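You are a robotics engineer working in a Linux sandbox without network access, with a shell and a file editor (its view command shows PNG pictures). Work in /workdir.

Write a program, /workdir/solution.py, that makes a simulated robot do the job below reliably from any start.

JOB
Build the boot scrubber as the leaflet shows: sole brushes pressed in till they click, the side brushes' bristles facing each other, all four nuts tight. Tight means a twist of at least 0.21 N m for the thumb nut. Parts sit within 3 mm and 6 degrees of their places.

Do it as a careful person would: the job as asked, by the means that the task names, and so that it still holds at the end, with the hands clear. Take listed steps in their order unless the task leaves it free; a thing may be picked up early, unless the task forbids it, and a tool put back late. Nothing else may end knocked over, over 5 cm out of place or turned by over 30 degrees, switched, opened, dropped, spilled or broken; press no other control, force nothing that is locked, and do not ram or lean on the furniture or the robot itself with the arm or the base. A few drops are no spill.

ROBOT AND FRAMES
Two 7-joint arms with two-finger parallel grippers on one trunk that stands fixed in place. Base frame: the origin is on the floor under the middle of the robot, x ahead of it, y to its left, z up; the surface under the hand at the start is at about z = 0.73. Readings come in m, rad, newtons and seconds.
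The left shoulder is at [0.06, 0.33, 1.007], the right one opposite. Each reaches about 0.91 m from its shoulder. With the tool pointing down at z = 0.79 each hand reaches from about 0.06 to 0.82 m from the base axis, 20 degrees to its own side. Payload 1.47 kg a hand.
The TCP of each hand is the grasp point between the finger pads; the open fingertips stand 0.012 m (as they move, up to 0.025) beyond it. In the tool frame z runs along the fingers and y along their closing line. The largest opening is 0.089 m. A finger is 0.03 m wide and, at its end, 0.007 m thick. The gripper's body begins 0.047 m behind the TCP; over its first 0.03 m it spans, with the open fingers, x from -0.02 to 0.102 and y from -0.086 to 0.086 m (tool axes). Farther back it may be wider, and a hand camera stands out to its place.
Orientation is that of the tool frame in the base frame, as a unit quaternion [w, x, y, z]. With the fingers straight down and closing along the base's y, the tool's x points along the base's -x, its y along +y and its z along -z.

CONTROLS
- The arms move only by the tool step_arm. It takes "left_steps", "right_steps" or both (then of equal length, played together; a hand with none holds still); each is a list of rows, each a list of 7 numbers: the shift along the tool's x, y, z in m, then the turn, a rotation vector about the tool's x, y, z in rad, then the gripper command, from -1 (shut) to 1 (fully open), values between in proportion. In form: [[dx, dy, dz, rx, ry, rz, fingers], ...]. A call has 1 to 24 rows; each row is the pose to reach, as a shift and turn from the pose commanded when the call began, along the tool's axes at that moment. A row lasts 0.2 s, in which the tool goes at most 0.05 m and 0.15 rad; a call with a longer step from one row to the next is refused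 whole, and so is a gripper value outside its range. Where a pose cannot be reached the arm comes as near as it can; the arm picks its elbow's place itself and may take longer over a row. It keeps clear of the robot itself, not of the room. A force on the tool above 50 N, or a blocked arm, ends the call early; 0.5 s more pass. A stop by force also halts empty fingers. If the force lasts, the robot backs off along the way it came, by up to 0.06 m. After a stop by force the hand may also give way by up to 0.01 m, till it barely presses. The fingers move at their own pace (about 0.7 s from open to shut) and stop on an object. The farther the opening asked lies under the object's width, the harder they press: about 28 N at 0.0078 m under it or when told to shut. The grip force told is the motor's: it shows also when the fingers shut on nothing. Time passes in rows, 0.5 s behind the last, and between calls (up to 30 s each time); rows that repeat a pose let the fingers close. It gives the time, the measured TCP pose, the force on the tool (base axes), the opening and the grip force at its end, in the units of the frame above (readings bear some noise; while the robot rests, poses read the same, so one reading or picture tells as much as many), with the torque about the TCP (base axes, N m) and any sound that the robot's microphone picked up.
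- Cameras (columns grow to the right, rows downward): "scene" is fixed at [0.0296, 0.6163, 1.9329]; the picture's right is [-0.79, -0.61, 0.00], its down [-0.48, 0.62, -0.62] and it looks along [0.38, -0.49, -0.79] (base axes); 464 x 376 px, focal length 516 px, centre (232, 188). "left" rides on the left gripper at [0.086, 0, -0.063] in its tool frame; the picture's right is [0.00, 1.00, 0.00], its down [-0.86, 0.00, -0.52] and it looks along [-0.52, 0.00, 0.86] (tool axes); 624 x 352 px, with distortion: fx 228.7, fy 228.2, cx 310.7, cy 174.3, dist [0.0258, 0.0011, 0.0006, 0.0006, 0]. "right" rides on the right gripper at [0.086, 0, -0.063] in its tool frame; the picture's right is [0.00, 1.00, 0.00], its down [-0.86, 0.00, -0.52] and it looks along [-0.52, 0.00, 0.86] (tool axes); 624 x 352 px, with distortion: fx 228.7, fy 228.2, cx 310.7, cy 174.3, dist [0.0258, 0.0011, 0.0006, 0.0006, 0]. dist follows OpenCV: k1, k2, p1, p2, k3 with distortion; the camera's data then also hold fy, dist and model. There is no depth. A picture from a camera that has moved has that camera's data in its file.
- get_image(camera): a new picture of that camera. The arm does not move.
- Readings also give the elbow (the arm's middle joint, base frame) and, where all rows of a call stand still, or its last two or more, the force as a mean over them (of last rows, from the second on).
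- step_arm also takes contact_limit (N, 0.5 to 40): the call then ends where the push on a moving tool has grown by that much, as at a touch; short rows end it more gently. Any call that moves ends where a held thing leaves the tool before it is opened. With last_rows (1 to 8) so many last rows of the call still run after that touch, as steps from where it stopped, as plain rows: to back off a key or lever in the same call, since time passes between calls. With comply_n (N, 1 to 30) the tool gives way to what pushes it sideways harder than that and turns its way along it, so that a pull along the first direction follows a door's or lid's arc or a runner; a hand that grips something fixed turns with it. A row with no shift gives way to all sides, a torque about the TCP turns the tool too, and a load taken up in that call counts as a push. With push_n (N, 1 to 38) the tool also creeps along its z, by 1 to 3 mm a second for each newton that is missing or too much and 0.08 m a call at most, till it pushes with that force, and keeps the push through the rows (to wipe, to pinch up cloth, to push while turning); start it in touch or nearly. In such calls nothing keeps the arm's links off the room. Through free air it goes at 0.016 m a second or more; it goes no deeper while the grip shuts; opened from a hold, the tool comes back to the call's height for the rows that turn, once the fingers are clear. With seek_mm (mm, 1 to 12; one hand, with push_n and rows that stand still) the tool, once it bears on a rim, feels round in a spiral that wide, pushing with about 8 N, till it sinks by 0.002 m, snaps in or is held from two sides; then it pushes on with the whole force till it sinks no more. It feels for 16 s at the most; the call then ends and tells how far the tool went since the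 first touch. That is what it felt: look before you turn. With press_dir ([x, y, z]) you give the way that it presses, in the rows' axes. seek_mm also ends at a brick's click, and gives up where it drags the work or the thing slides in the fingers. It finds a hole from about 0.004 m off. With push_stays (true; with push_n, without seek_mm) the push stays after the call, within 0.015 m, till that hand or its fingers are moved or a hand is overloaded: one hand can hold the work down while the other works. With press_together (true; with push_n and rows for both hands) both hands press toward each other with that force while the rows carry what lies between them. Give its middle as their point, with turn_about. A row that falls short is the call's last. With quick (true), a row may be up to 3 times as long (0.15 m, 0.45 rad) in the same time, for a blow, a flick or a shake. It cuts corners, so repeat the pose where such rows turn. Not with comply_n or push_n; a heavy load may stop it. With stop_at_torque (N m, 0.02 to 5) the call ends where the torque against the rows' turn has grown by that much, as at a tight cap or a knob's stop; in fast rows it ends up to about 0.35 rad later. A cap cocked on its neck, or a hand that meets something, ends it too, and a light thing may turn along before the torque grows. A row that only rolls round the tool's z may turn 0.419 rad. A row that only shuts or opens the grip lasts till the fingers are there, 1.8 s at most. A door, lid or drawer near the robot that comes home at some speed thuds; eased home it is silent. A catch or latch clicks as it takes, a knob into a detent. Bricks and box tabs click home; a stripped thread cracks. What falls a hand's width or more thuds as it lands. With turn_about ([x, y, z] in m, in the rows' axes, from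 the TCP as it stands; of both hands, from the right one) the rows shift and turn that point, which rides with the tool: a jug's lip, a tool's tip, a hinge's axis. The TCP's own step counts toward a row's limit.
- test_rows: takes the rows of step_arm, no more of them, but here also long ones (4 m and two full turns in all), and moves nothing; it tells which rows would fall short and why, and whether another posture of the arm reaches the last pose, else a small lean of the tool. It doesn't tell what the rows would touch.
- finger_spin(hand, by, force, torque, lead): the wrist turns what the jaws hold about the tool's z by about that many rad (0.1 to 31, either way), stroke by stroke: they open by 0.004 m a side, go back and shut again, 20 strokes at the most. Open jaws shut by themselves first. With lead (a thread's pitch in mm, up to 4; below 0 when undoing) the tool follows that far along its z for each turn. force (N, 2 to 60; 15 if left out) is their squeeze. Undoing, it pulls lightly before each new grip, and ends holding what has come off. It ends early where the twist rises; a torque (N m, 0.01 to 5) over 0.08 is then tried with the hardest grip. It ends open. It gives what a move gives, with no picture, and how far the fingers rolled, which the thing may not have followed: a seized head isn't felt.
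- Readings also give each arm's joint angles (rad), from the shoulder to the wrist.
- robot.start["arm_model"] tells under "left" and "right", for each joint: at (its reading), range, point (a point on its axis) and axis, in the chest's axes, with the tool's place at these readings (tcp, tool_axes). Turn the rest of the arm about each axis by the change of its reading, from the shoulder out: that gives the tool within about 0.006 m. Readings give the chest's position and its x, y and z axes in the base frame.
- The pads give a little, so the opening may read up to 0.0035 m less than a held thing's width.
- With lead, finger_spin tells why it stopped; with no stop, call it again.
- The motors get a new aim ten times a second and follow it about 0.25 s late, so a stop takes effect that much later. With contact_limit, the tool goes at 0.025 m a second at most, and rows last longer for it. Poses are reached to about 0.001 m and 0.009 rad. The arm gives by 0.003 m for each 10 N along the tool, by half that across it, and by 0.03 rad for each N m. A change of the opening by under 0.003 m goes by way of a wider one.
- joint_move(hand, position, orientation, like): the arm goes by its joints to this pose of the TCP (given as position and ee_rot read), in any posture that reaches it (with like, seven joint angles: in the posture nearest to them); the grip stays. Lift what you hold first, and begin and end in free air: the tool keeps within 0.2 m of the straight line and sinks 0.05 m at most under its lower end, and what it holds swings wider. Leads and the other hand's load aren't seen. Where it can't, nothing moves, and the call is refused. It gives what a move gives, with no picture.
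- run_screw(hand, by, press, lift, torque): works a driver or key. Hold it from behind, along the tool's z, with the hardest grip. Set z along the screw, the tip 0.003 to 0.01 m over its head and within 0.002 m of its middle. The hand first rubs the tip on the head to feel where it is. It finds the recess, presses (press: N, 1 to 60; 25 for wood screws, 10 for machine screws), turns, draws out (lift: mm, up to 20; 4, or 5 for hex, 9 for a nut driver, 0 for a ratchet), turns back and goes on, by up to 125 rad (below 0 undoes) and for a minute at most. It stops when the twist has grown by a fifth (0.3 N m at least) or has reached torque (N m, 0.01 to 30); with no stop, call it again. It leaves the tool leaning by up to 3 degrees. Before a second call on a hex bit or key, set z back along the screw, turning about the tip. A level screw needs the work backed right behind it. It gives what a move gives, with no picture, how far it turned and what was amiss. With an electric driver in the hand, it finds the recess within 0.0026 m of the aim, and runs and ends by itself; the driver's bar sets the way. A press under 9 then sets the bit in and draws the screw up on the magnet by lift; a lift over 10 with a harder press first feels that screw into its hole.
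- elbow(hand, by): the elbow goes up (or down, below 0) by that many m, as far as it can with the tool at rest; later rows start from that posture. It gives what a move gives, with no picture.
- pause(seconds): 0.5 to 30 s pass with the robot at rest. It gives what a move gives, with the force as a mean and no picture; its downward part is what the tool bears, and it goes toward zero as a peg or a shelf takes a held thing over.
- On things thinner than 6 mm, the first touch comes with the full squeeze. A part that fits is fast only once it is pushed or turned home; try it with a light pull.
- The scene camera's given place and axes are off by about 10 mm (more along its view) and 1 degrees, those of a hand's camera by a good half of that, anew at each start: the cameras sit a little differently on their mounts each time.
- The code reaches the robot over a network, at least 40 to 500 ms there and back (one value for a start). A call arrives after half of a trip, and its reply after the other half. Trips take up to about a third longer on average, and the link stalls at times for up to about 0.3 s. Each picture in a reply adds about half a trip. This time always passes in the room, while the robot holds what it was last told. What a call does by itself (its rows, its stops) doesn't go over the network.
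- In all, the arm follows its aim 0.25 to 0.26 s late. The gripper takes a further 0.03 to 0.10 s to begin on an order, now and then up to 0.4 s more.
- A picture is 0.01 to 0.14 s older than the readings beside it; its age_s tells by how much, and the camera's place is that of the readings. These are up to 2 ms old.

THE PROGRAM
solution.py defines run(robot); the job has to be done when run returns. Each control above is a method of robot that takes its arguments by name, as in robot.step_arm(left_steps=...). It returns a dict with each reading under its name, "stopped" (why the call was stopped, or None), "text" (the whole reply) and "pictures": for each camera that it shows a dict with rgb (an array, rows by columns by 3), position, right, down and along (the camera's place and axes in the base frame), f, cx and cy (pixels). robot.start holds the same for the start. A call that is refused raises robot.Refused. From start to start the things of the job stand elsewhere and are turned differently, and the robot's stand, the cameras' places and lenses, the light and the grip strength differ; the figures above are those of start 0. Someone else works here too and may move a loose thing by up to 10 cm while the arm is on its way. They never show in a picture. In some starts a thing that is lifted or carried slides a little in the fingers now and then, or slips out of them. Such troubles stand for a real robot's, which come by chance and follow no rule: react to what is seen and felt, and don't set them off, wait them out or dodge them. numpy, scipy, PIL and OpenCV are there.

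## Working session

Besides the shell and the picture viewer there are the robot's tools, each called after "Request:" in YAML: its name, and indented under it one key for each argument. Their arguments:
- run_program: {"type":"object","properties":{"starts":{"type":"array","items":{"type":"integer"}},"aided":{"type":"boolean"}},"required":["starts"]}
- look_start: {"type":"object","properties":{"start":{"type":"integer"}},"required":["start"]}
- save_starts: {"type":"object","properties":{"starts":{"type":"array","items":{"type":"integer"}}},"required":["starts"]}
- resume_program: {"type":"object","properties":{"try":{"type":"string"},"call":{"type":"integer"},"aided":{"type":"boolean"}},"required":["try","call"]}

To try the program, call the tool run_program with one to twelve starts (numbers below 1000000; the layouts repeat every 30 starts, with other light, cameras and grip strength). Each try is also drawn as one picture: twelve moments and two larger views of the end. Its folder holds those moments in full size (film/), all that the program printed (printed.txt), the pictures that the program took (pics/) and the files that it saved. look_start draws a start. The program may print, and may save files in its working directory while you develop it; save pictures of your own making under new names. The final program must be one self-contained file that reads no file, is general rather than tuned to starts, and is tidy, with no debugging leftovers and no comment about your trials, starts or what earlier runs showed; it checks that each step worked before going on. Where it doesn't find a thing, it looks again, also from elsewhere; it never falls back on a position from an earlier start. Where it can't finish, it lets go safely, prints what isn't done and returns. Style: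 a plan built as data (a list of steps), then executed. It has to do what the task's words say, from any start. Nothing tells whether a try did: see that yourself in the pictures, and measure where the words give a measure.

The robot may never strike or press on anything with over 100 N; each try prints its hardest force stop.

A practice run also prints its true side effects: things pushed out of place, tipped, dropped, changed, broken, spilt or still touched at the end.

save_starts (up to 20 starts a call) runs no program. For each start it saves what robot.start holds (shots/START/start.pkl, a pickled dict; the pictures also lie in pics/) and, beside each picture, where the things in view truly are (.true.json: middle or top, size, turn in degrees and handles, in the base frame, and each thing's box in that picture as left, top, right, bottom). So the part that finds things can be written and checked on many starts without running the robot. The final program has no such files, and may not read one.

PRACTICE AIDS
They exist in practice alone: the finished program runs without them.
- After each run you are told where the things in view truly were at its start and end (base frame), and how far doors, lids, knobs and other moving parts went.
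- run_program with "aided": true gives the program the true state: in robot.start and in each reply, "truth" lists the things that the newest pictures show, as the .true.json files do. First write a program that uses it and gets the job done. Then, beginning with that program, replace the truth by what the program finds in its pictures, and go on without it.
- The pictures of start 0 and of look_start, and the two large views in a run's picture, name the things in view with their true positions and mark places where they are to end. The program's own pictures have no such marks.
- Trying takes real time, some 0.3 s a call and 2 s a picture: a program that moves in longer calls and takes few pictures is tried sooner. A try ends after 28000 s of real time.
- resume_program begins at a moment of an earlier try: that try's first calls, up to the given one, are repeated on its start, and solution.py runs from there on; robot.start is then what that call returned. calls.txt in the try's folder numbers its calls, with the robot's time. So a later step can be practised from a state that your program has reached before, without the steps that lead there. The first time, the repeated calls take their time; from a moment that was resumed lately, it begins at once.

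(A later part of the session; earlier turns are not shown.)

```bash
cd /workdir; ls; ls src; wc -l src/*; cat src/s1_geometry.py
```

```text
ba0.py
build.py
cal0.pkl
cal0.py
col0.py
core.py
geo.py
lib0.py
lib1.py
mont.py
off.py
pics
runs
shots
show.py
solution.py
src
start0
t_cal.py
t_cover.py
t_grip.py
t_leaf.py
t_parts.py
t_plan.py
t_reg.py
truth.py
v
dev_collect.py
dev_rec.py
s1_geometry.py
s2_vision.py
s3_arm.py
s4_parts.py
s5_plan.py
   26 src/dev_collect.py
   24 src/dev_rec.py
  362 src/s1_geometry.py
  247 src/s2_vision.py
  148 src/s3_arm.py
  176 src/s4_parts.py
  213 src/s5_plan.py
 1196 total
"""Builds the boot scrubber in the order of its leaflet.

Both hand cameras are first calibrated on the scrubber's base. The loose parts are then found by
their colours and fitted with edge models. PLAN lists the fifteen fittings; for each one a part,
an arm and a grasp are chosen, and every step is checked by sight or by feel before the next.
"""
import functools
import itertools
from dataclasses import dataclass

import cv2
import numpy as np
from scipy import ndimage
from scipy.spatial.transform import Rotation


class Setback(Exception):
    """Something did not go as planned; the table is looked over again and the step retried."""


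# ------------------------------------------------------------------------------------ poses

X, Y, Z = np.eye(3)


def turn(vector):
    return cv2.Rodrigues(np.asarray(vector, float))[0]


def turn_of(matrix):
    return Rotation.from_matrix(matrix[:3, :3]).as_rotvec()


def pose(position=(0, 0, 0), rotation=np.eye(3)):
    frame = np.eye(4)
    frame[:3, :3], frame[:3, 3] = rotation, position
    return frame


def spin(vector):
    return pose(rotation=turn(vector))


def inverse(frame):
    return pose(-frame[:3, :3].T @ frame[:3, 3], frame[:3, :3].T)


def carry(frame, points):
    return np.asarray(points) @ frame[:3, :3].T + frame[:3, 3]


def shifted(frame, shift):
    return pose(shift) @ frame


def twisted(frame, twist, centre):
    """The frame turned about a point by twist[3:] and shifted by twist[:3]."""
    return pose(centre + twist[:3]) @ spin(twist[3:]) @ pose(-centre) @ frame


def between(first, second, share):
    step = inverse(first) @ second
    return first @ pose(share * step[:3, 3], turn(share * turn_of(step)))


def downward(yaw, pitch=0.0):
    """Tool orientation with the fingers down; a positive pitch lifts the camera."""
    return turn(yaw * Z) @ turn(pitch * Y) @ np.diag([-1.0, 1.0, -1.0])


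def length(vectors):
    return np.linalg.norm(vectors, axis=-1)


def unit(vectors):
    return vectors / np.maximum(length(vectors), 1e-12)[..., None]


def angle(first, second):
    return float(np.arccos(np.clip(first @ second, -1, 1)))


def ramp(values, low, high):
    return np.clip((values - low) / (high - low), 0, 1)


# ----------------------------------------------------------------------------------- solids

class Solids:
    """A bundle of boxes and cylinders, for clearances and for lines of sight."""

    def __init__(self, frames=(), halves=(), rounds=()):
        self.frames = np.reshape(frames, (-1, 4, 4))
        self.halves = np.reshape(halves, (-1, 3))
        self.rounds = np.array(rounds, bool)

    def __add__(self, other):
        return Solids(np.r_[self.frames, other.frames], np.r_[self.halves, other.halves],
                      np.r_[self.rounds, other.rounds])

    def at(self, frame):
        return Solids(frame @ self.frames, self.halves, self.rounds)

    def grown(self, margin):
        return Solids(self.frames, self.halves + margin, self.rounds)

    def _local(self, points):
        return (points[None] - self.frames[:, None, :3, 3]) @ self.frames[:, :3, :3]

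    def _distances(self, points):
        local = self._local(points)
        over = np.abs(local) - self.halves[:, None]
        radial = np.hypot(local[self.rounds, :, 0], local[self.rounds, :, 1])
        over[self.rounds, :, 0] = radial - self.halves[self.rounds, :1]
        over[self.rounds, :, 1] = -1
        return length(np.maximum(over, 0)) + np.minimum(over.max(2), 0)

    def near(self, point, radius):
        keep = self._distances(np.array([point]))[:, 0] < radius
        return Solids(self.frames[keep], self.halves[keep], self.rounds[keep])

    def distance(self, points):
        """Signed distance of each point from the nearest solid."""
        return self._distances(points).min(0, initial=1.0)

    def hide(self, eye, points):
        """Which points cannot be seen from the eye."""
        origin = self._local(eye[None])
        ray = self._local(points) - origin + 1e-12
        first, second = (self.halves[:, None] - origin) / ray, (-self.halves[:, None] - origin) / ray
        enter, leave = np.minimum(first, second).max(2), np.maximum(first, second).min(2)
        origin, ray = origin[self.rounds, :, :2], ray[self.rounds, :, :2]
        nearest = np.clip(-(origin * ray).sum(2) / (ray * ray).sum(2), enter[self.rounds], leave[self.rounds])
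        hit = (enter < leave) & (enter > 0) & (enter < 1)
        hit[self.rounds] &= length(origin + np.minimum(nearest, 1)[..., None] * ray) < self.halves[self.rounds, :1]
        return hit.any(0)

    def skin(self, spacing):
        """Points that cover the surfaces."""
        clouds = []
        for frame, half, is_round in zip(self.frames, self.halves, self.rounds):
            axes = [np.linspace(-1, 1, 1 + int(np.ceil(2 * h / spacing))) for h in half]
            cloud = np.stack(np.meshgrid(*axes), -1).reshape(-1, 3)
            cloud = cloud[np.abs(cloud).max(1) == 1]
            if is_round:
                cloud[:, :2] = unit(cloud[:, :2]) * np.abs(cloud[:, :2]).max(1)[:, None]
            clouds.append(carry(frame, cloud * half))
        return np.concatenate(clouds)


def box(xs, ys, zs):
    spans = np.array([xs, ys, zs], float)
    return Solids(pose(spans.mean(1)), np.ptp(spans, axis=1) / 2, [False])


def cylinder(radius, zs, x=0.0, y=0.0):
    return Solids(pose([x, y, np.mean(zs)]), [radius, radius, np.ptp(zs) / 2], [True])


def beam(first, second, across, width, thickness):
    """A box from one point to another, `width` wide in the direction `across`."""
    first, second = np.array(first, float), np.array(second, float)
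    along = unit(second - first)
    across = unit(across - along * (across @ along))
    frame = pose((first + second) / 2, np.c_[across, np.cross(along, across), along])
    return Solids(frame, [width / 2, thickness / 2, length(second - first) / 2], [False])


def bundle(solids):
    return sum(solids, Solids())


def span(half, middle=0.0):
    return middle - half, middle + half


# ------------------------------------------------------------------------------ edge models

# Weights of red, green and blue whose sum is higher inside an outline than outside it;
# a 1 at the end asks for the hue alone, whatever the shade.
BRIGHT, DARK, GREEN = (0.5, 0, 0.5, 0), (-0.3, -0.4, -0.3, 0), (0, 1, -1, 0)
WOOD, WOOD_HUE = (1, 0, -1, 0), (1, 0, -1, 1)
RED, RED_HUE, BRASS_HUE = (1, 0, 0, 0), (1, -1, 0, 1), (-1, 1, 0, 1)


def rectangle(xs, ys):
    (left, right), (low, high) = sorted(xs), sorted(ys)
    return np.array([[left, low], [right, low], [right, high], [left, high]])


def circle(radius, x=0.0, y=0.0):
    sides = 24 if radius > 0.006 else 16
    angles = np.arange(sides) * 2 * np.pi / sides
    return np.c_[np.cos(angles), np.sin(angles)] * radius / np.cos(np.pi / sides) + [x, y]


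def edge(first, second, out, faces, colour, weight, crease=False):
    """Rows of: point, tangent, outward direction, both face normals, colour, weight, crease."""
    count = max(1, round(length(second - first) / 0.004))
    rest = np.r_[unit(second - first), unit(out), faces[0], faces[1], colour, weight, crease]
    return [np.r_[first + (second - first) * (k + 0.5) / count, rest] for k in range(count)]


def sides_of(corners, z):
    corners = np.c_[corners, np.full(len(corners), z)]
    return [(a, b, np.cross(unit(b - a), Z)) for a, b in zip(corners, np.roll(corners, -1, 0))]


def face(corners, z, facing, colour, weight=1.0):
    """The outline of a flat patch that faces up (1) or down (-1)."""
    return [row for a, b, out in sides_of(corners, z)
            for row in edge(a, b, out, (facing * Z, 0 * Z), colour, weight)]


def prism(corners, zs, colour, weight=1.0, crease=False):
    """A prism's edges, which count on its silhouette, or as creases between a lit and a shaded face."""
    sides, rise, rows = sides_of(corners, zs[0]), (zs[1] - zs[0]) * Z, []
    for (a, b, out), (_, _, beyond) in zip(sides, sides[1:] + sides[:1]):
        rows += edge(a, b, out - Z, (out, -Z), colour, weight, crease)
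        rows += edge(a + rise, b + rise, out + Z, (out, Z), colour, weight, crease)
        rows += edge(b, b + rise, out + beyond, (out, beyond), colour, weight, crease)
    return rows


def turned(rows, frame):
    rows = np.array(rows)
    vectors = rows[:, 3:15].reshape(-1, 4, 3) @ frame[:3, :3].T
    return list(np.c_[carry(frame, rows[:, :3]), vectors.reshape(-1, 12), rows[:, 15:]])


# ------------------------------------------------------------------------------ the gripper

OPEN = 0.0889
CAMERA_TILT = np.arcsin(0.5175)
CAMERA = pose([0.086, 0, -0.0632], turn(-CAMERA_TILT * Y) @ turn(np.pi / 2 * Z))
HAND = bundle([
    box(span(0.028), span(0.053), (-0.078, -0.047)), box(span(0.037), span(0.054), (-0.16, -0.078)),
    box((-0.058, -0.03), span(0.015), (-0.125, -0.077)), cylinder(0.05, (-0.29, -0.16)),
    beam([0.083, 0, -0.069], [0.101, 0, -0.094], Y, 0.03, 0.026),
    beam([0.09, 0, -0.089], [0.037, 0, -0.121], Y, 0.016, 0.012)])
HAND_SKIN = HAND.skin(0.014)


def fingertip(gap):
    """How far the fingertips stand beyond the TCP; they swing on a link."""
    return np.sqrt(0.055 ** 2 - (gap / 2 - 0.0081) ** 2) - 0.030


def fingers(gap):
    half, tip = gap / 2, fingertip(gap)
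    knee = [0, np.interp(half, [0, 0.018, 0.0445], [0.047, 0.063, 0.080]),
            np.interp(half, [0, 0.018, 0.0445], [-0.041, -0.048, -0.060])]
    finger = bundle([
        box(span(0.016), (half, half + 0.007), (tip - 0.009, tip)),
        box(span(0.016), (half, half + 0.0135), (tip - 0.042, tip - 0.008)),
        beam([0, half + 0.008, tip - 0.042], [0, 0.02 + 0.35 * (half - 0.008), -0.05], X, 0.028, 0.013),
        beam([0, half + 0.009, tip - 0.048], knee, X, 0.014, 0.014),
        beam(knee, [0, 0.05, -0.085], X, 0.014, 0.016)])
    return finger + finger.at(spin(np.pi * Z))


@functools.cache
def finger_skin_of(millimetres):
    return fingers(millimetres / 1000).skin(0.0065)


def finger_skin(gap):
    return finger_skin_of(round(1000 * gap))


# ------------------------------------------------------------------------------ the station
# Its frame lies on the floor under the middle of the scrubber's base.

TABLE = 0.730
BOARD = TABLE + 0.012
PLATE = BOARD + 0.010
STUD_TOP = PLATE + 0.099
BOARD_SPAN = (-0.215, 0.145), span(0.44)
PLATE_SPAN = span(0.135), span(0.12)
POCKETS = (-0.062, 0.0, 0.062)
SLOTS = (-0.12, 0.12)
STUDS = [(x, y) for y in (0.092, -0.092) for x in (0.065, -0.065)]


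def bracket(x, y, inner, wall, reach):
    """The three walls of a U that opens toward the middle of the base."""
    end, outer = y + np.sign(y) * wall, inner + wall
    return [((x - outer, x + outer), (y, end))] + [
        ((x + side * inner, x + side * outer), (y - np.sign(y) * reach, y)) for side in (-1, 1)]


POCKET_WALLS = [w for x in POCKETS for y in span(0.0605) for w in bracket(x, y, 0.0185, 0.003, 0.030)]
SLOT_WALLS = [w for x in SLOTS for y in span(0.0705) for w in bracket(x, y, 0.0035, 0.004, 0.020)]
POCKET_TOP, SLOT_TOP = PLATE + 0.0075, PLATE + 0.0195
BASE_EDGES = np.array(
    [row for w in POCKET_WALLS for row in face(rectangle(*w), POCKET_TOP, 1, BRIGHT)]
    + [row for w in SLOT_WALLS for row in face(rectangle(*w), SLOT_TOP, 1, BRIGHT)]
    + prism(rectangle(*PLATE_SPAN), (BOARD, PLATE), GREEN, 0.3))
STUD_SOLIDS = bundle(cylinder(0.004, (PLATE, STUD_TOP), x, y) for x, y in STUDS)
FLOORS = bundle([box((-0.25, 0.6), (-0.62, 0.8), (TABLE - 0.04, TABLE)),
                 box(*BOARD_SPAN, (TABLE, BOARD)), box(*PLATE_SPAN, (BOARD, PLATE))])
FITTINGS = bundle(
    [box(*w, (PLATE, POCKET_TOP)) for w in POCKET_WALLS] + [box(*w, (PLATE, SLOT_TOP)) for w in SLOT_WALLS]
    + [box(BOARD_SPAN[0], span(0.006, y), (BOARD, BOARD + 0.014)) for y in span(0.434)]
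    + [box(span(0.011, x), span(0.017, y), (BOARD, BOARD + 0.014))
       for x in (-0.105, -0.035) for y in span(0.062, -0.30)]
    + [cylinder(0.004, (BOARD, BOARD + 0.014), -0.17, y) for y in (0.205, 0.265, 0.325, 0.385)])
SURROUNDINGS = bundle([
    beam([0.19, 0.015, TABLE - 0.01], [0.30, 0.015, TABLE + 0.30], Y, 0.53, 0.05),
    box((-0.8, 0.8), (-0.9, -0.62), (TABLE, 1.8))])
TRUNK = bundle([box((-0.2, 0.16), span(0.45), (0.6, 0.75))]
               + [cylinder(0.08, (0.75, 1.08), 0.06, y) for y in span(0.33)])


# -------------------------------------------------------------------------------- the parts
# A part's frame lies in the middle of its underside, x along it and z up, as it is fitted.

@dataclass(eq=False)
class Kind:
    name: str
    count: int
    solids: Solids
    edges: list
    middle: tuple
    width: float
    is_round: bool = False

    def __post_init__(self):
        self.edges, self.middle = np.array(self.edges), np.array(self.middle)
        self.skin = self.solids.skin(0.006)


def both_ends(corners, height, colour, weight=1.0):
    return face(corners, height, 1, colour, weight) + face(corners, 0, -1, colour, weight)


SOLE = Kind('sole brush', 3,
            box(span(0.06), span(0.018), (0, 0.018)) + box(span(0.057), span(0.016), (0.018, 0.04)),
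            prism(rectangle(span(0.06), span(0.018)), (0.0024, 0.0185), WOOD_HUE)
            + prism(rectangle(span(0.0604), span(0.0185)), (0.0024, 0.0185), WOOD, 0.5, crease=True)
            + prism(rectangle(span(0.0555), span(0.0137)), (0.018, 0.038), DARK, 0.2),
            (0, 0, 0.02), 0.036)
BAR = Kind('mud bar', 2, box(span(0.07), span(0.003), (0, 0.048)),
           face(rectangle(span(0.0697), span(0.0023)), 0.047, 1, BRIGHT),
           (0, 0, 0.024), 0.006)
SLEEVE = Kind('sleeve', 4, cylinder(0.01, (0, 0.045)),
              both_ends(circle(0.0098), 0.045, BRIGHT) + both_ends(circle(0.0041), 0.045, DARK),
              (0, 0, 0.0225), 0.02, True)
SIDE = Kind('side brush', 2,
            box(span(0.095), span(0.013), (0, 0.04)) + box(span(0.086), (0.013, 0.038), (0.003, 0.037)),
            prism(rectangle(span(0.095), span(0.0132)), (0.0007, 0.04), WOOD)
            + prism(rectangle(span(0.0952), span(0.0134)), (0, 0.04), WOOD, 0.5, crease=True)
            + [row for x in span(0.065) for row in both_ends(circle(0.0045, x), 0.04, DARK, 2)]
            + prism(rectangle(span(0.087), (0.013, 0.038)), (0.005, 0.035), DARK, 0.2),
            (0, 0.0125, 0.02), 0.051)
NUT = Kind('thumb nut', 4, cylinder(0.0075, (0, 0.005)) + cylinder(0.015, (0.005, 0.016)),
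           prism(circle(0.0146), (0.0062, 0.0148), RED_HUE)
           + prism(circle(0.0146), (0.0062, 0.0148), RED, 0.5, crease=True)
           + face(circle(0.0071), 0.016, 1, BRASS_HUE) + both_ends(circle(0.0038), 0.016, DARK)
           + prism(circle(0.0075), (0, 0.005), BRASS_HUE, 0.5),
           (0, 0, 0.008), 0.029, True)
KINDS = (SOLE, BAR, SLEEVE, SIDE, NUT)
```

```bash
cd /workdir; cat src/s2_vision.py
```

```text
# ----------------------------------------------------------------------------------- vision

BOARD_BLUE = np.array([88, 108, 136], np.float32)
ZOOM = 4


def finer(grid):
    return cv2.resize(grid.astype(np.float32), None, fx=ZOOM, fy=ZOOM)


class View:
    """A picture from a hand's camera, with what the robot itself hides in it."""

    def __init__(self, arm, picture, robot_solids):
        self.arm, self.raw, self.blockers = arm, np.asarray(picture['rgb'], np.float32), robot_solids
        axes = Rotation.from_matrix(np.c_[picture['right'], picture['down'], picture['along']]).as_matrix()
        self.stated = pose(picture['position'], axes) @ inverse(CAMERA)
        self.offset = arm.pose[:3, 3] - self.stated[:3, 3]
        self.focal = np.array([picture['f'], picture['fy']])
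        self.centre = np.array([picture['cx'], picture['cy']]) - 0.5
        self.lens = picture['dist']

    @property
    def tool(self):
        return shifted(self.stated, self.arm.bias)

    @property
    def camera(self):
        return self.tool @ self.arm.mount

    def project(self, points):
        """Pixels of the points, and whether each lies within the picture."""
        local = carry(inverse(self.camera), points)
        x, y = np.moveaxis(local[..., :2] / np.maximum(local[..., 2:], 1e-3), -1, 0)
        k1, k2, p1, p2, _ = self.lens
        square = x * x + y * y
        radial = 1 + square * (k1 + k2 * square)
        bent = np.stack([x * radial + 2 * p1 * x * y + p2 * (square + 2 * x * x),
                         y * radial + 2 * p2 * x * y + p1 * (square + 2 * y * y)], -1)
        pixels = np.clip(bent * self.focal + self.centre, -1e4, 1e4)
        inside = (local[..., 2] > 0.015) & ((pixels > 2) & (pixels < np.array(self.raw.shape[1::-1]) - 3)).all(-1)
        return pixels, inside

    def colours(self, pixels):
        return cv2.remap(self.raw, pixels.astype(np.float32), None, cv2.INTER_LINEAR,
                         borderMode=cv2.BORDER_REPLICATE) * self.arm.gain

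    def from_above(self, grid):
        """The picture laid on a grid of points, made finer by ZOOM, and how much each cell counts."""
        pixels, seen = self.project(grid)
        eye = self.camera[:3, 3]
        seen[seen] = ~self.blockers.grown(0.003).hide(eye, grid[seen])
        weight = cv2.erode((seen * ramp(length(grid - eye), 0.6, 0.4)).astype(np.float32), np.ones((3, 3)))
        return self.colours(finer(pixels)), finer(weight)

    def match(self, edges, frame, reach, own=Solids(), others=Solids()):
        """Seeks the model's visible edges in the picture, `reach` metres to either side.

        Returns the edge points, the pixels that each moves across its edge per metre, the offsets
        found in pixels (nan where there is no edge) and the weights.
        """
        eye = self.camera[:3, 3]
        points = carry(frame, edges[:, :3])
        tangent, out, first, second = np.moveaxis(edges[:, 3:15].reshape(-1, 4, 3) @ frame[:3, :3].T, 1, 0)
        sight = unit(eye - points)
        front, back = (first * sight).sum(1), (second * sight).sum(1)
        pixels, inside = self.project(points)
        crease, lighter = edges[:, 20] > 0, first[:, 2] - second[:, 2]
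        shows = np.where(crease, (np.minimum(front, back) > 0.2) & (np.abs(lighter) > 0.6),
                         np.where(second.any(1), front * back < 0, front > 0.2))
        index = np.flatnonzero(inside & shows)
        outside = points[index] + 0.0015 * out[index] + 0.002 * sight[index]
        out = np.where(crease[:, None], (second - first) * lighter[:, None], out)
        index = index[~(self.blockers.grown(0.0015) + others + own.at(frame).grown(-0.0005)).hide(eye, outside)]
        if not len(index):
            return np.zeros((0, 3)), np.zeros((0, 3)), np.zeros(0), np.zeros(0)
        points, pixels = points[index], pixels[index]
        rates = np.stack([self.project(points + 1e-4 * axis)[0] - pixels for axis in np.eye(3)], -1) / 1e-4
        along = np.einsum('nij,nj->ni', rates, tangent[index])
        normal = unit(along[:, ::-1] * [1, -1])
        normal *= np.sign(np.einsum('ni,nij,nj->n', normal, rates, out[index]))[:, None]
        rates = np.einsum('ni,nij->nj', normal, rates)

        spread = np.clip(reach * length(rates), 1.5, 14)
        steps = np.arange(-np.ceil(spread.max()) - 3, np.ceil(spread.max()) + 3.1, 0.5)
        colours = self.colours(pixels[:, None] + steps[None, :, None] * normal[:, None])
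        profile = (colours * edges[index, None, 15:18]).sum(2) * (350 / (colours.sum(2) + 60)) ** edges[index, 18:19]
        drop = -5 * ndimage.gaussian_filter1d(profile, 1.4, axis=1, order=1)
        peaks = (drop > np.roll(drop, 1, 1)) & (drop >= np.roll(drop, -1, 1)) & (np.abs(steps) <= spread[:, None])
        merit = np.where(peaks, drop * np.exp(-0.7 * (steps / spread[:, None]) ** 2), 0)
        rows, best = np.arange(len(index)), np.clip(merit.argmax(1), 1, len(steps) - 2)
        before, top, after = (drop[rows, best + k] for k in (-1, 0, 1))
        offsets = steps[best] + 0.25 * (before - after) / np.minimum(before - 2 * top + after, -1e-6)
        offsets[(merit[rows, best] <= 0) | (top < 11)] = np.nan
        weights = edges[index, 19] * np.minimum(length(along) / 500, 1)
        return points, rates, offsets, weights


def twist_rates(points, rates, centre):
    return np.c_[rates, np.cross(points - centre, rates)]


def robust_step(jacobian, offsets, weights, scale, stiffness, pull):
    """A least-squares step that ignores outliers and is drawn toward `pull` by `stiffness`."""
    found = ~np.isnan(offsets)
    jacobian, offsets, weights = jacobian[found], offsets[found], weights[found]
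    step = np.zeros(len(pull))
    for _ in range(4):
        trust = weights / (1 + ((offsets - jacobian @ step) / scale) ** 2)
        weighted = jacobian.T * trust
        step = np.linalg.solve(weighted @ jacobian + stiffness, weighted @ offsets + stiffness @ pull)
    return step


def stiffness_of(spreads, axes=np.eye(3)):
    """How firmly a pose is known: three shifts and three turns along the given axes."""
    both = np.kron(np.eye(2), axes)
    return both @ np.diag(np.array(spreads, float) ** -2) @ both.T


def agreement(offsets, weights):
    """The share of the expected edges that the pictures show, and how many were expected."""
    close = np.nan_to_num(np.exp(-0.5 * (offsets / 0.8) ** 2))
    return float(close @ weights / (weights.sum() + 2)), float(weights.sum())


def fit(views, edges, frame, centre, stiffness, reaches, own=Solids(), others=Solids()):
    """Moves a model onto its edges in the pictures. Returns its pose, agreement and evidence."""
    start = frame

    def matches(reach):
        return [np.concatenate(column) for column in zip(*(v.match(edges, frame, reach, own, others) for v in views))]

    for reach in reaches:
        points, rates, offsets, weights = matches(reach)
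        middle = carry(frame, centre)
        pull = np.r_[carry(start, centre) - middle, turn_of(start[:3, :3] @ frame[:3, :3].T)]
        step = robust_step(twist_rates(points, rates, middle), offsets, weights, max(0.5, 350 * reach), stiffness, pull)
        frame = twisted(frame, step, middle)
    return (frame, *agreement(*matches(0.002)[2:]))


def level_grid(frame, xs, ys, z, pitch):
    x, y = np.meshgrid(*(np.mean(ends) + pitch * np.arange(-count, count + 1) for ends in (xs, ys)
                         for count in [round(np.ptp(ends) / pitch / 2)]), indexing='ij')
    return carry(frame, np.stack([x, y, np.full(x.shape, z)], -1))


def channels(rgb):
    return (*np.moveaxis(rgb, -1, 0), rgb.sum(-1) + 30)


def is_green(rgb):
    red, green, blue, total = channels(rgb)
    return ramp((green - red) / total, 0.05, 0.09) * ramp((green - blue) / total, 0.0, 0.04)


def white_balance(views):
    """The gains that give the work board its usual blue."""
    pixels = np.concatenate([view.raw.reshape(-1, 3) for view in views])
    red, green, blue = pixels.T
    board = (blue > 1.12 * green) & (blue > 1.3 * red) & (blue > 50)
    return BOARD_BLUE / np.median(pixels[board], 0) if board.sum() > 2000 else np.ones(3, np.float32)


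def consensus(views, grid, test):
    """For each cell of the finer grid, the share of the pictures in which it passes a colour test."""
    votes, count = 0, 0
    for view in views:
        rgb, weight = view.from_above(grid)
        if weight.any():
            votes, count = votes + test(rgb) * weight, count + weight
    return votes / np.maximum(count, 0.5) + np.zeros_like(finer(grid)[..., 0])


def stencil(solids, yaw, reach, pitch):
    """A filter that averages over the footprint of some solids."""
    points = level_grid(spin(-yaw * Z), span(reach), span(reach), 0, pitch)
    inside = ramp(solids.distance(points.reshape(-1, 3)), pitch / 2, -pitch / 2).reshape(points.shape[:2])
    return (inside / inside.sum()).astype(np.float32)


def best_match(picture, grid, filters):
    """For each cell the best score among filters for several yaws, and that yaw's frames."""
    scores = np.stack([cv2.filter2D(picture, -1, kernel, borderType=cv2.BORDER_CONSTANT) for kernel in filters.values()])
    cells, yaws = finer(grid), np.array(list(filters))[scores.argmax(0)]
    return scores.max(0), lambda index: pose(cells[index], turn(yaws[index] * Z))


def peak(score):
    return np.unravel_index(score.argmax(), score.shape)


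def find_plate(views):
    """The station's frame, roughly, from the base's green plate; None if that is not in view."""
    pitch, plate = 0.004, box(*PLATE_SPAN, span(1))
    grid = level_grid(np.eye(4), (0.1, 1.0), span(0.6), PLATE, ZOOM * pitch)
    score, frame = best_match(consensus(views, grid, lambda rgb: is_green(rgb) - 0.4), grid,
                              {yaw: stencil(plate, yaw, 0.19, pitch) for yaw in np.linspace(-0.4, 0.4, 21)})
    return shifted(frame(peak(score)), -PLATE * Z) if score.max() > 0.2 else None


def find_brackets(view, station):
    """The station's frame shifted and turned so that the base's bright brackets match one picture."""
    pitch, walls = 0.001, bundle(box(*wall, span(1)) for wall in POCKET_WALLS)
    grid = level_grid(np.eye(4), span(0.12), span(0.104), POCKET_TOP, ZOOM * pitch)
    rgb, weight = view.from_above(carry(station, grid))
    white = rgb.min(2)
    score, frame = best_match(np.clip(white - cv2.GaussianBlur(white, (0, 0), 4), -40, 40) * weight, grid,
                              {yaw: stencil(walls, yaw, 0.09, pitch) for yaw in np.linspace(-0.06, 0.06, 7)})
    score[length(finer(grid)[..., :2]) > 0.03] = -np.inf
    return station @ shifted(frame(peak(score)), -POCKET_TOP * Z)


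def adjust(arm, views, guesses, station, reach, scale, firmness):
    """One joint step for the station's frame and the camera's mount. Returns the new frame."""
    blocks = []
    for view, guess in zip(views, guesses):
        points, rates, offsets, weights = view.match(BASE_EDGES, guess, reach, others=STUD_SOLIDS.at(guess))
        offsets = offsets + (rates * (points - carry(station @ inverse(guess), points))).sum(1)
        own_axes = np.kron(np.eye(2), view.camera[:3, :3])
        blocks.append((np.c_[twist_rates(points, rates, station[:3, 3]),
                             -twist_rates(points, rates, view.camera[:3, 3]) @ own_axes], offsets, weights))
    stiffness = firmness * np.diag(np.array([1, 1, 1e-6, 1e-6, 1e-6, 1] + [0.005] * 3 + [0.007] * 3) ** -2.0)
    drift = inverse(arm.mount) @ CAMERA
    step = robust_step(*map(np.concatenate, zip(*blocks)), scale, stiffness,
                       np.r_[np.zeros(6), drift[:3, 3], turn_of(drift)])
    arm.mount = arm.mount @ pose(step[6:9], turn(step[9:]))
    return twisted(station, step[:6], station[:3, 3])


def calibrate(arm, close_views, other_views, station):
    """Fits the camera's mount and the station's frame together. Returns the frame."""
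    arm.gain = white_balance(close_views)
    arm.mount, arm.bias = CAMERA.copy(), np.mean([view.offset for view in close_views + other_views], 0)
    guesses = [find_brackets(view, station) for view in close_views]
    station = pose(np.median([guess[:3, 3] for guess in guesses], 0),
                   turn(np.median([turn_of(guess) for guess in guesses], 0)))
    station = adjust(arm, close_views, guesses, station, 0.003, 5, 100)
    for reach in (0.003, 0.002):
        station = adjust(arm, close_views, [station] * len(close_views), station, reach, 1.5, 100)
    views = close_views + other_views
    for reach in (0.003, 0.003, 0.002, 0.0015, 0.001):
        station = adjust(arm, views, [station] * len(views), station, reach, 400 * reach, 3)
    return station
```

```bash
cd /workdir; cat src/s3_arm.py; cat src/s4_parts.py
```

```text
# --------------------------------------------------------------------------------- the arms

class Chain:
    """The kinematics of one arm, kept in the posture with the elbow straight up."""

    FREE = [0, 1, 3, 4, 5, 6]

    def __init__(self, model, chest):
        self.home, self.limits = np.array(model['at']), np.array(model['range'])
        self.points, self.axes = carry(chest, model['point']), unit(np.array(model['axis']) @ chest[:3, :3].T)
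        self.tool = chest @ pose(model['tcp'], Rotation.from_matrix(np.transpose(model['tool_axes'])).as_matrix())
        self.shoulder = self.points[0]

    def forward(self, angles):
        """The tool's pose, and a point on each joint's axis with its direction."""
        rotation, shift, points, axes = np.eye(3), np.zeros(3), [], []
        for point, axis, change in zip(self.points, self.axes, angles - self.home):
            points.append(rotation @ point + shift)
            axes.append(rotation @ axis)
            rotation = rotation @ turn(axis * change)
            shift = points[-1] - rotation @ point
        return pose(shift, rotation) @ self.tool, np.array(points), np.array(axes)

    def wrist(self, target):
        flange = carry(target, -0.247 * Z)
        outward = flange - self.shoulder
        return flange - 0.076 * unit(outward - target[:3, 2] * (outward @ target[:3, 2]))

    def stretch(self, target):
        return length(self.wrist(target) - self.shoulder)

    def solve(self, target, margin=0.04):
        """Joint angles for a pose of the tool, or None if it is out of comfortable reach."""
        if not 0.13 < self.stretch(target) < 0.642:
            return None
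        outward = self.wrist(target) - self.shoulder
        angles = np.array([np.arctan2(outward[1], outward[0]) * self.axes[0, 2], 0.2, 0, 1.9, 0, 1.0, 0])
        for _ in range(40):
            frame, points, axes = self.forward(angles)
            error = np.r_[target[:3, 3] - frame[:3, 3], 0.3 * turn_of(target[:3, :3] @ frame[:3, :3].T)]
            if length(error) < 2e-4:
                angles[6] = (angles[6] + np.pi) % (2 * np.pi) - np.pi
                room = np.minimum(angles - self.limits[:, 0], self.limits[:, 1] - angles)
                return angles if room.min() > margin and angles[3] > 0.6 and angles[5] > 0.15 else None
            jacobian = np.r_[np.cross(axes, frame[:3, 3] - points).T, 0.3 * axes.T][:, self.FREE]
            step = jacobian.T @ np.linalg.solve(jacobian @ jacobian.T + 1e-4 * np.eye(6), error)
            angles[self.FREE] += step * min(1, 0.5 / np.abs(step[:5]).max())
        return None


class Arm:
    """One arm with its gripper and camera. `aim` is the commanded pose, `pose` the measured one."""

    def __init__(self, robot, name):
        start = robot.start
        self.robot, self.name, self.side = robot, name, 1 if name == 'left' else -1
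        self.chain = Chain(start['arm_model'][name], pose(start['chest position'], np.transpose(start['chest axes'])))
        self.mount, self.bias, self.gain = CAMERA.copy(), np.zeros(3), np.ones(3, np.float32)
        self.opening, self.held, self.heard_click = OPEN, None, False
        self.read(start)
        self.aim = self.pose.copy()

    def read(self, reply):
        w, x, y, z = reply[self.name + '_ee_rot']
        self.pose = pose(reply[self.name + '_position'], Rotation.from_quat([x, y, z, w]).as_matrix())
        self.force = np.array(reply[self.name + '_contact_force'])
        self.torque = np.array(reply[self.name + '_ft_torque'])
        self.angles = np.array(reply[self.name + '_joint angles'])
        self.gap = reply[self.name + '_finger_gap']

    def call(self, control, **arguments):
        """Runs a control and returns why it was stopped, or ''."""
        try:
            reply = getattr(self.robot, control)(**arguments)
        except self.robot.Refused as refusal:
            raise Setback(f'{control} was refused: {refusal}')
        self.read(reply)
        self.heard_click |= any(word in line for line in reply['text'].splitlines() if line.startswith('heard')
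                                for word in ('snap', 'click'))
        stopped = reply['stopped'] or ''
        if 'left the tool' in stopped:
            self.aim = self.pose.copy()
            raise Setback(f'the part slipped from the {self.name} hand')
        return stopped

    def rows(self, targets, **options):
        steps = [inverse(self.aim) @ target for target in targets]
        grip = float(np.clip(2 * self.opening / OPEN - 1, -1, 1))
        rows = [[*step[:3, 3].tolist(), *turn_of(step).tolist(), grip] for step in steps]
        return self.call('step_arm', **{self.name + '_steps': rows}, **options)

    def line(self, target, step=0.03, settle=0, touch=None):
        """Moves straight to a pose. With `touch` it stops at that force; tells whether it arrived."""
        start, move = self.aim, inverse(self.aim) @ target
        count = int(np.ceil(max(min(length(move[:3, 3]) / step, 24 - settle), length(turn_of(move)) / 0.12, 1)))
        targets = [between(start, target, (k + 1) / count) for k in range(count)] + [target] * settle
        stopped = self.rows(targets, **({'contact_limit': touch} if touch else {}))
        if not stopped:
            self.aim = target
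        elif "on the row's line" in stopped:
            way = target[:3, 3] - start[:3, 3]
            share = (self.pose[:3, 3] - start[:3, 3]) @ way / max(way @ way, 1e-12)
            self.aim = between(start, target, np.clip(share, 0, 1))
        else:
            self.aim = self.pose.copy()
            if not touch:
                raise Setback(f'the {self.name} arm was stopped: {stopped}')
        return not stopped

    def swing(self, target, angles):
        x, y, z, w = Rotation.from_matrix(target[:3, :3]).as_quat().tolist()
        stopped = self.call('joint_move', hand=self.name, position=target[:3, 3].tolist(),
                            orientation=[w, x, y, z], like=angles.tolist())
        self.aim = self.pose.copy() if stopped else target
        if stopped:
            raise Setback(f'the {self.name} arm was stopped: {stopped}')

    def grip(self, opening):
        self.opening = min(opening, OPEN)
        if self.rows([self.aim]):
            self.aim = self.pose.copy()

    def exact(self, target):
        """The aim that brings the tool to a nearby pose, given how it lags behind its present aim."""
        lag = np.r_[self.aim[:3, 3] - self.pose[:3, 3], turn_of(self.aim[:3, :3] @ self.pose[:3, :3].T)]
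        return twisted(target, np.clip(lag, -0.003, 0.003), target[:3, 3])

    def press(self, force, seek=None):
        """Pushes straight down; with `seek` it first feels round for a hole that many mm away."""
        self.rows([self.aim] * 3, push_n=force, press_dir=(-self.aim[2, :3]).tolist(),
                  **({'seek_mm': seek} if seek else {}))
        self.aim = self.pose.copy()

    def solids(self):
        """The hand and the arm's links, where they stand now."""
        _, joints, _ = self.chain.forward(self.angles)
        links = [beam(a, b, unit(np.cross(b - a, Z + 0.01)), 0.11, 0.11) for a, b in (joints[[0, 3]], joints[[3, 5]])]
        return (fingers(self.gap) + HAND).at(self.pose) + bundle(links)

    def load(self):
        return self.held.solids.at(self.pose) if self.held else Solids()

    def outline(self):
        """Points on the hand and on what it holds, in the tool's frame."""
        points = [HAND_SKIN, finger_skin(self.gap)[::3]]
        return np.concatenate(points + ([carry(self.held.pose, self.held.kind.skin[::2])] if self.held else []))


# ------------------------------------------------------------------------ finding the parts

def is_red(rgb):
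    red, green, _, total = channels(rgb)
    return ramp((red - green) / total, 0.16, 0.22) * ramp(red, 95, 125)


def is_brown(rgb):
    red, green, _, total = channels(rgb)
    return ramp((red - green) / total, 0.04, 0.08) * ramp(green, 75, 55) * ramp(red, 135, 110)


def is_black(rgb):
    red, green, blue, total = channels(rgb)
    return ramp(total, 200, 140) * ramp(np.abs(red - blue) / total, 0.12, 0.07) * ramp((green - red) / total, 0.07, 0.04)


def is_wood(rgb):
    return ramp(rgb[..., 0] - rgb[..., 2], 20, 120)


def is_white(rgb):
    red, _, blue, total = channels(rgb)
    return ramp(rgb.min(-1), 110, 150) * ramp(np.abs(red - blue) / total, 0.09, 0.05)


@dataclass(eq=False)
class Sign:
    """A patch of colour that gives a part away, and the ways in which the part may rest there."""
    kind: Kind
    test: object
    patch: Solids
    spot: tuple
    height: float
    rests: list
    least: float


def rests(rolls, turns):
    return [turn(2 * np.pi * k / turns * Z) @ turn(np.radians(roll) * X) for roll in rolls for k in range(turns)]


def strip(half_length, half_width):
    return box(span(half_length), span(half_width), span(1))


SIGNS = [
    Sign(SOLE, is_brown, strip(0.057, 0.016), (0, 0, 0.029), 0.028, rests([0], 1) + rests([90], 2), 0.3),
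    Sign(SIDE, is_black, strip(0.085, 0.012), (0, 0.025, 0.02), 0.025, rests([0, 90], 2), 0.15),
    Sign(SIDE, is_wood, strip(0.095, 0.013), (0, 0, 0.04), 0.04, rests([0], 2), 0.1),
    Sign(BAR, is_white, strip(0.07, 0.003), (0, 0, 0.047), 0.047, rests([0], 1), 0.3),
    Sign(SLEEVE, is_white, cylinder(0.01, span(1)), (0, 0, 0.045), 0.045, rests([0], 1), 0.25),
    Sign(NUT, is_red, cylinder(0.013, span(1)), (0, 0, 0.0105), 0.012, rests([0, 180], 1) + rests([25], 6) + rests([65, 90], 10), 0.15)]
ON_FLOOR = stiffness_of([0.01, 0.01, 1e-6, 1e-6, 1e-6, 0.1])


@dataclass(eq=False)
class Part:
    kind: Kind
    pose: np.ndarray
    score: float = 0.0

    @property
    def middle(self):
        return carry(self.pose, self.kind.middle)

    @property
    def solids(self):
        return self.kind.solids.at(self.pose)

    @property
    def tilt(self):
        return angle(self.pose[:3, 2], Z)

    def refit(self, views, stiffness, reaches, others):
        kind = self.kind
        frame, score, _ = fit(views, kind.edges, self.pose, kind.middle, stiffness, reaches, kind.solids,
                              others.near(self.middle, 0.2))
        return Part(kind, frame, score)


def floor_height(station, points):
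    local = carry(inverse(station), points)
    height = np.full(local.shape[:-1], TABLE)
    for (xs, ys), level in ((BOARD_SPAN, BOARD), (PLATE_SPAN, PLATE)):
        height[(local[..., 0] > xs[0]) & (local[..., 0] < xs[1]) & (np.abs(local[..., 1]) < ys[1])] = level
    return height


def best_views(views, point, count):
    """The nearest pictures that show a point."""
    showing = [view for view in views if view.project(point[None])[1][0]
               and not view.blockers.hide(view.camera[:3, 3], point[None])[0]]
    return sorted(showing, key=lambda view: length(view.camera[:3, 3] - point))[:count]


def spots_of(sign, views, station):
    """Frames on the floor under the places where the sign shows best."""
    pitch, reach = 0.002, sign.patch.halves[0, 0] + 0.014
    grid = level_grid(np.eye(4), (-0.29, 0.4), span(0.62), 0, ZOOM * pitch)
    points = carry(station, grid)
    points[..., 2] = floor_height(station, points) + sign.height
    yaws = [0.0] if sign.patch.rounds[0] else np.arange(36) * np.pi / 36
    inner, outer = sign.patch, sign.patch.grown(0.008)
    share = np.prod(inner.halves[0, :2]) / np.prod(outer.halves[0, :2])
    score, frame = best_match(consensus(views, points, sign.test), grid, {
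        yaw: (stencil(inner, yaw, reach, pitch) - stencil(outer, yaw, reach, pitch)) / (1 - share) for yaw in yaws})
    cells = finer(grid)
    for _ in range(sign.kind.count + 6):
        if score.max() < sign.least:
            break
        found = frame(peak(score))
        yield station @ found, score.max()
        score[outer.at(found).grown(0.004).distance(cells.reshape(-1, 3)).reshape(score.shape) < 0] = 0


def identify(sign, spot, views, station, others):
    """The part in that pose which explains the pictures of a spot best."""
    kind, floor = sign.kind, floor_height(station, spot[:3, 3])
    views = best_views(views, spot[:3, 3] + (floor + sign.height) * Z, 6)
    if not views:
        return Part(kind, spot)
    loose = stiffness_of([0.002, 0.002, 0.001] + [0.1 if kind.is_round else 0.015] * 3)
    guesses = []
    for rest in sign.rests:
        frame = spot @ pose(rotation=rest) @ pose(-np.array(sign.spot))
        guess = Part(kind, shifted(frame, (floor - carry(frame, kind.skin)[:, 2].min()) * Z))
        guesses.append(guess.refit(views, loose, (0.008, 0.005, 0.003), others))
        if guesses[-1].score > 0.75:
            break
    guesses.sort(key=lambda guess: -guess.score)
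    if guesses[0].score < 0.15:
        return guesses[0]
    if not kind.is_round and guesses[0].score < 0.7:
        guesses[1:1] = [Part(kind, guesses[0].pose @ pose(shift * X)) for shift in span(0.018)]
    best = max((guess.refit(views, loose, (0.005, 0.003, 0.003, 0.002, 0.0015), others) for guess in guesses[:3]),
               key=lambda guess: guess.score)
    return settled(best, views, station, others)


def settled(part, views, station, others):
    """The part stood level on its floor, unless the pictures show that it leans."""
    kind, (along, _, up) = part.kind, part.pose[:3, :3].T
    if kind.is_round:
        across = unit(np.cross(Z, up)) if abs(up[2]) < 0.995 else station[:3, 1]
        across = unit(across - up * (across @ up))
        part = Part(kind, pose(part.pose[:3, 3], np.c_[np.cross(across, up), across, up]), part.score)
        along = part.pose[:3, 0]
    floor = floor_height(station, carry(part.pose, kind.skin)).max()
    if part.tilt > (0.16 if kind.is_round else 0.06) or part.middle[2] - kind.middle[2] > floor + 0.004:
        return part
    level = pose(part.middle, turn(np.arctan2(along[1], along[0]) * Z)) @ pose(-kind.middle)
    level[2, 3] = floor if abs(level[2, 3] - floor) < 0.004 else level[2, 3]
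    level = Part(kind, level).refit(views, ON_FLOOR, (0.003, 0.002, 0.0015), others)
    return level if level.score > part.score - 0.1 else part


def overlap(first, second):
    return (first.solids.distance(carry(second.pose, second.kind.skin)) < -0.003).any() or length(
        first.middle - second.middle) < 0.012


def find_parts(kind, count, views, station, others):
    """Up to `count` parts of a kind, the best seen first."""
    found = []
    for sign in (sign for sign in SIGNS if sign.kind is kind):
        for spot, _ in spots_of(sign, views, station):
            if sum(part.score > 0.6 for part in found) >= count:
                break
            part = identify(sign, spot, views, station, others)
            rivals = [other for other in found if overlap(other, part)]
            if part.score > max([0.4] + [rival.score for rival in rivals]):
                found = [other for other in found if other not in rivals] + [part]
    return sorted(found, key=lambda part: -part.score)[:count]
```

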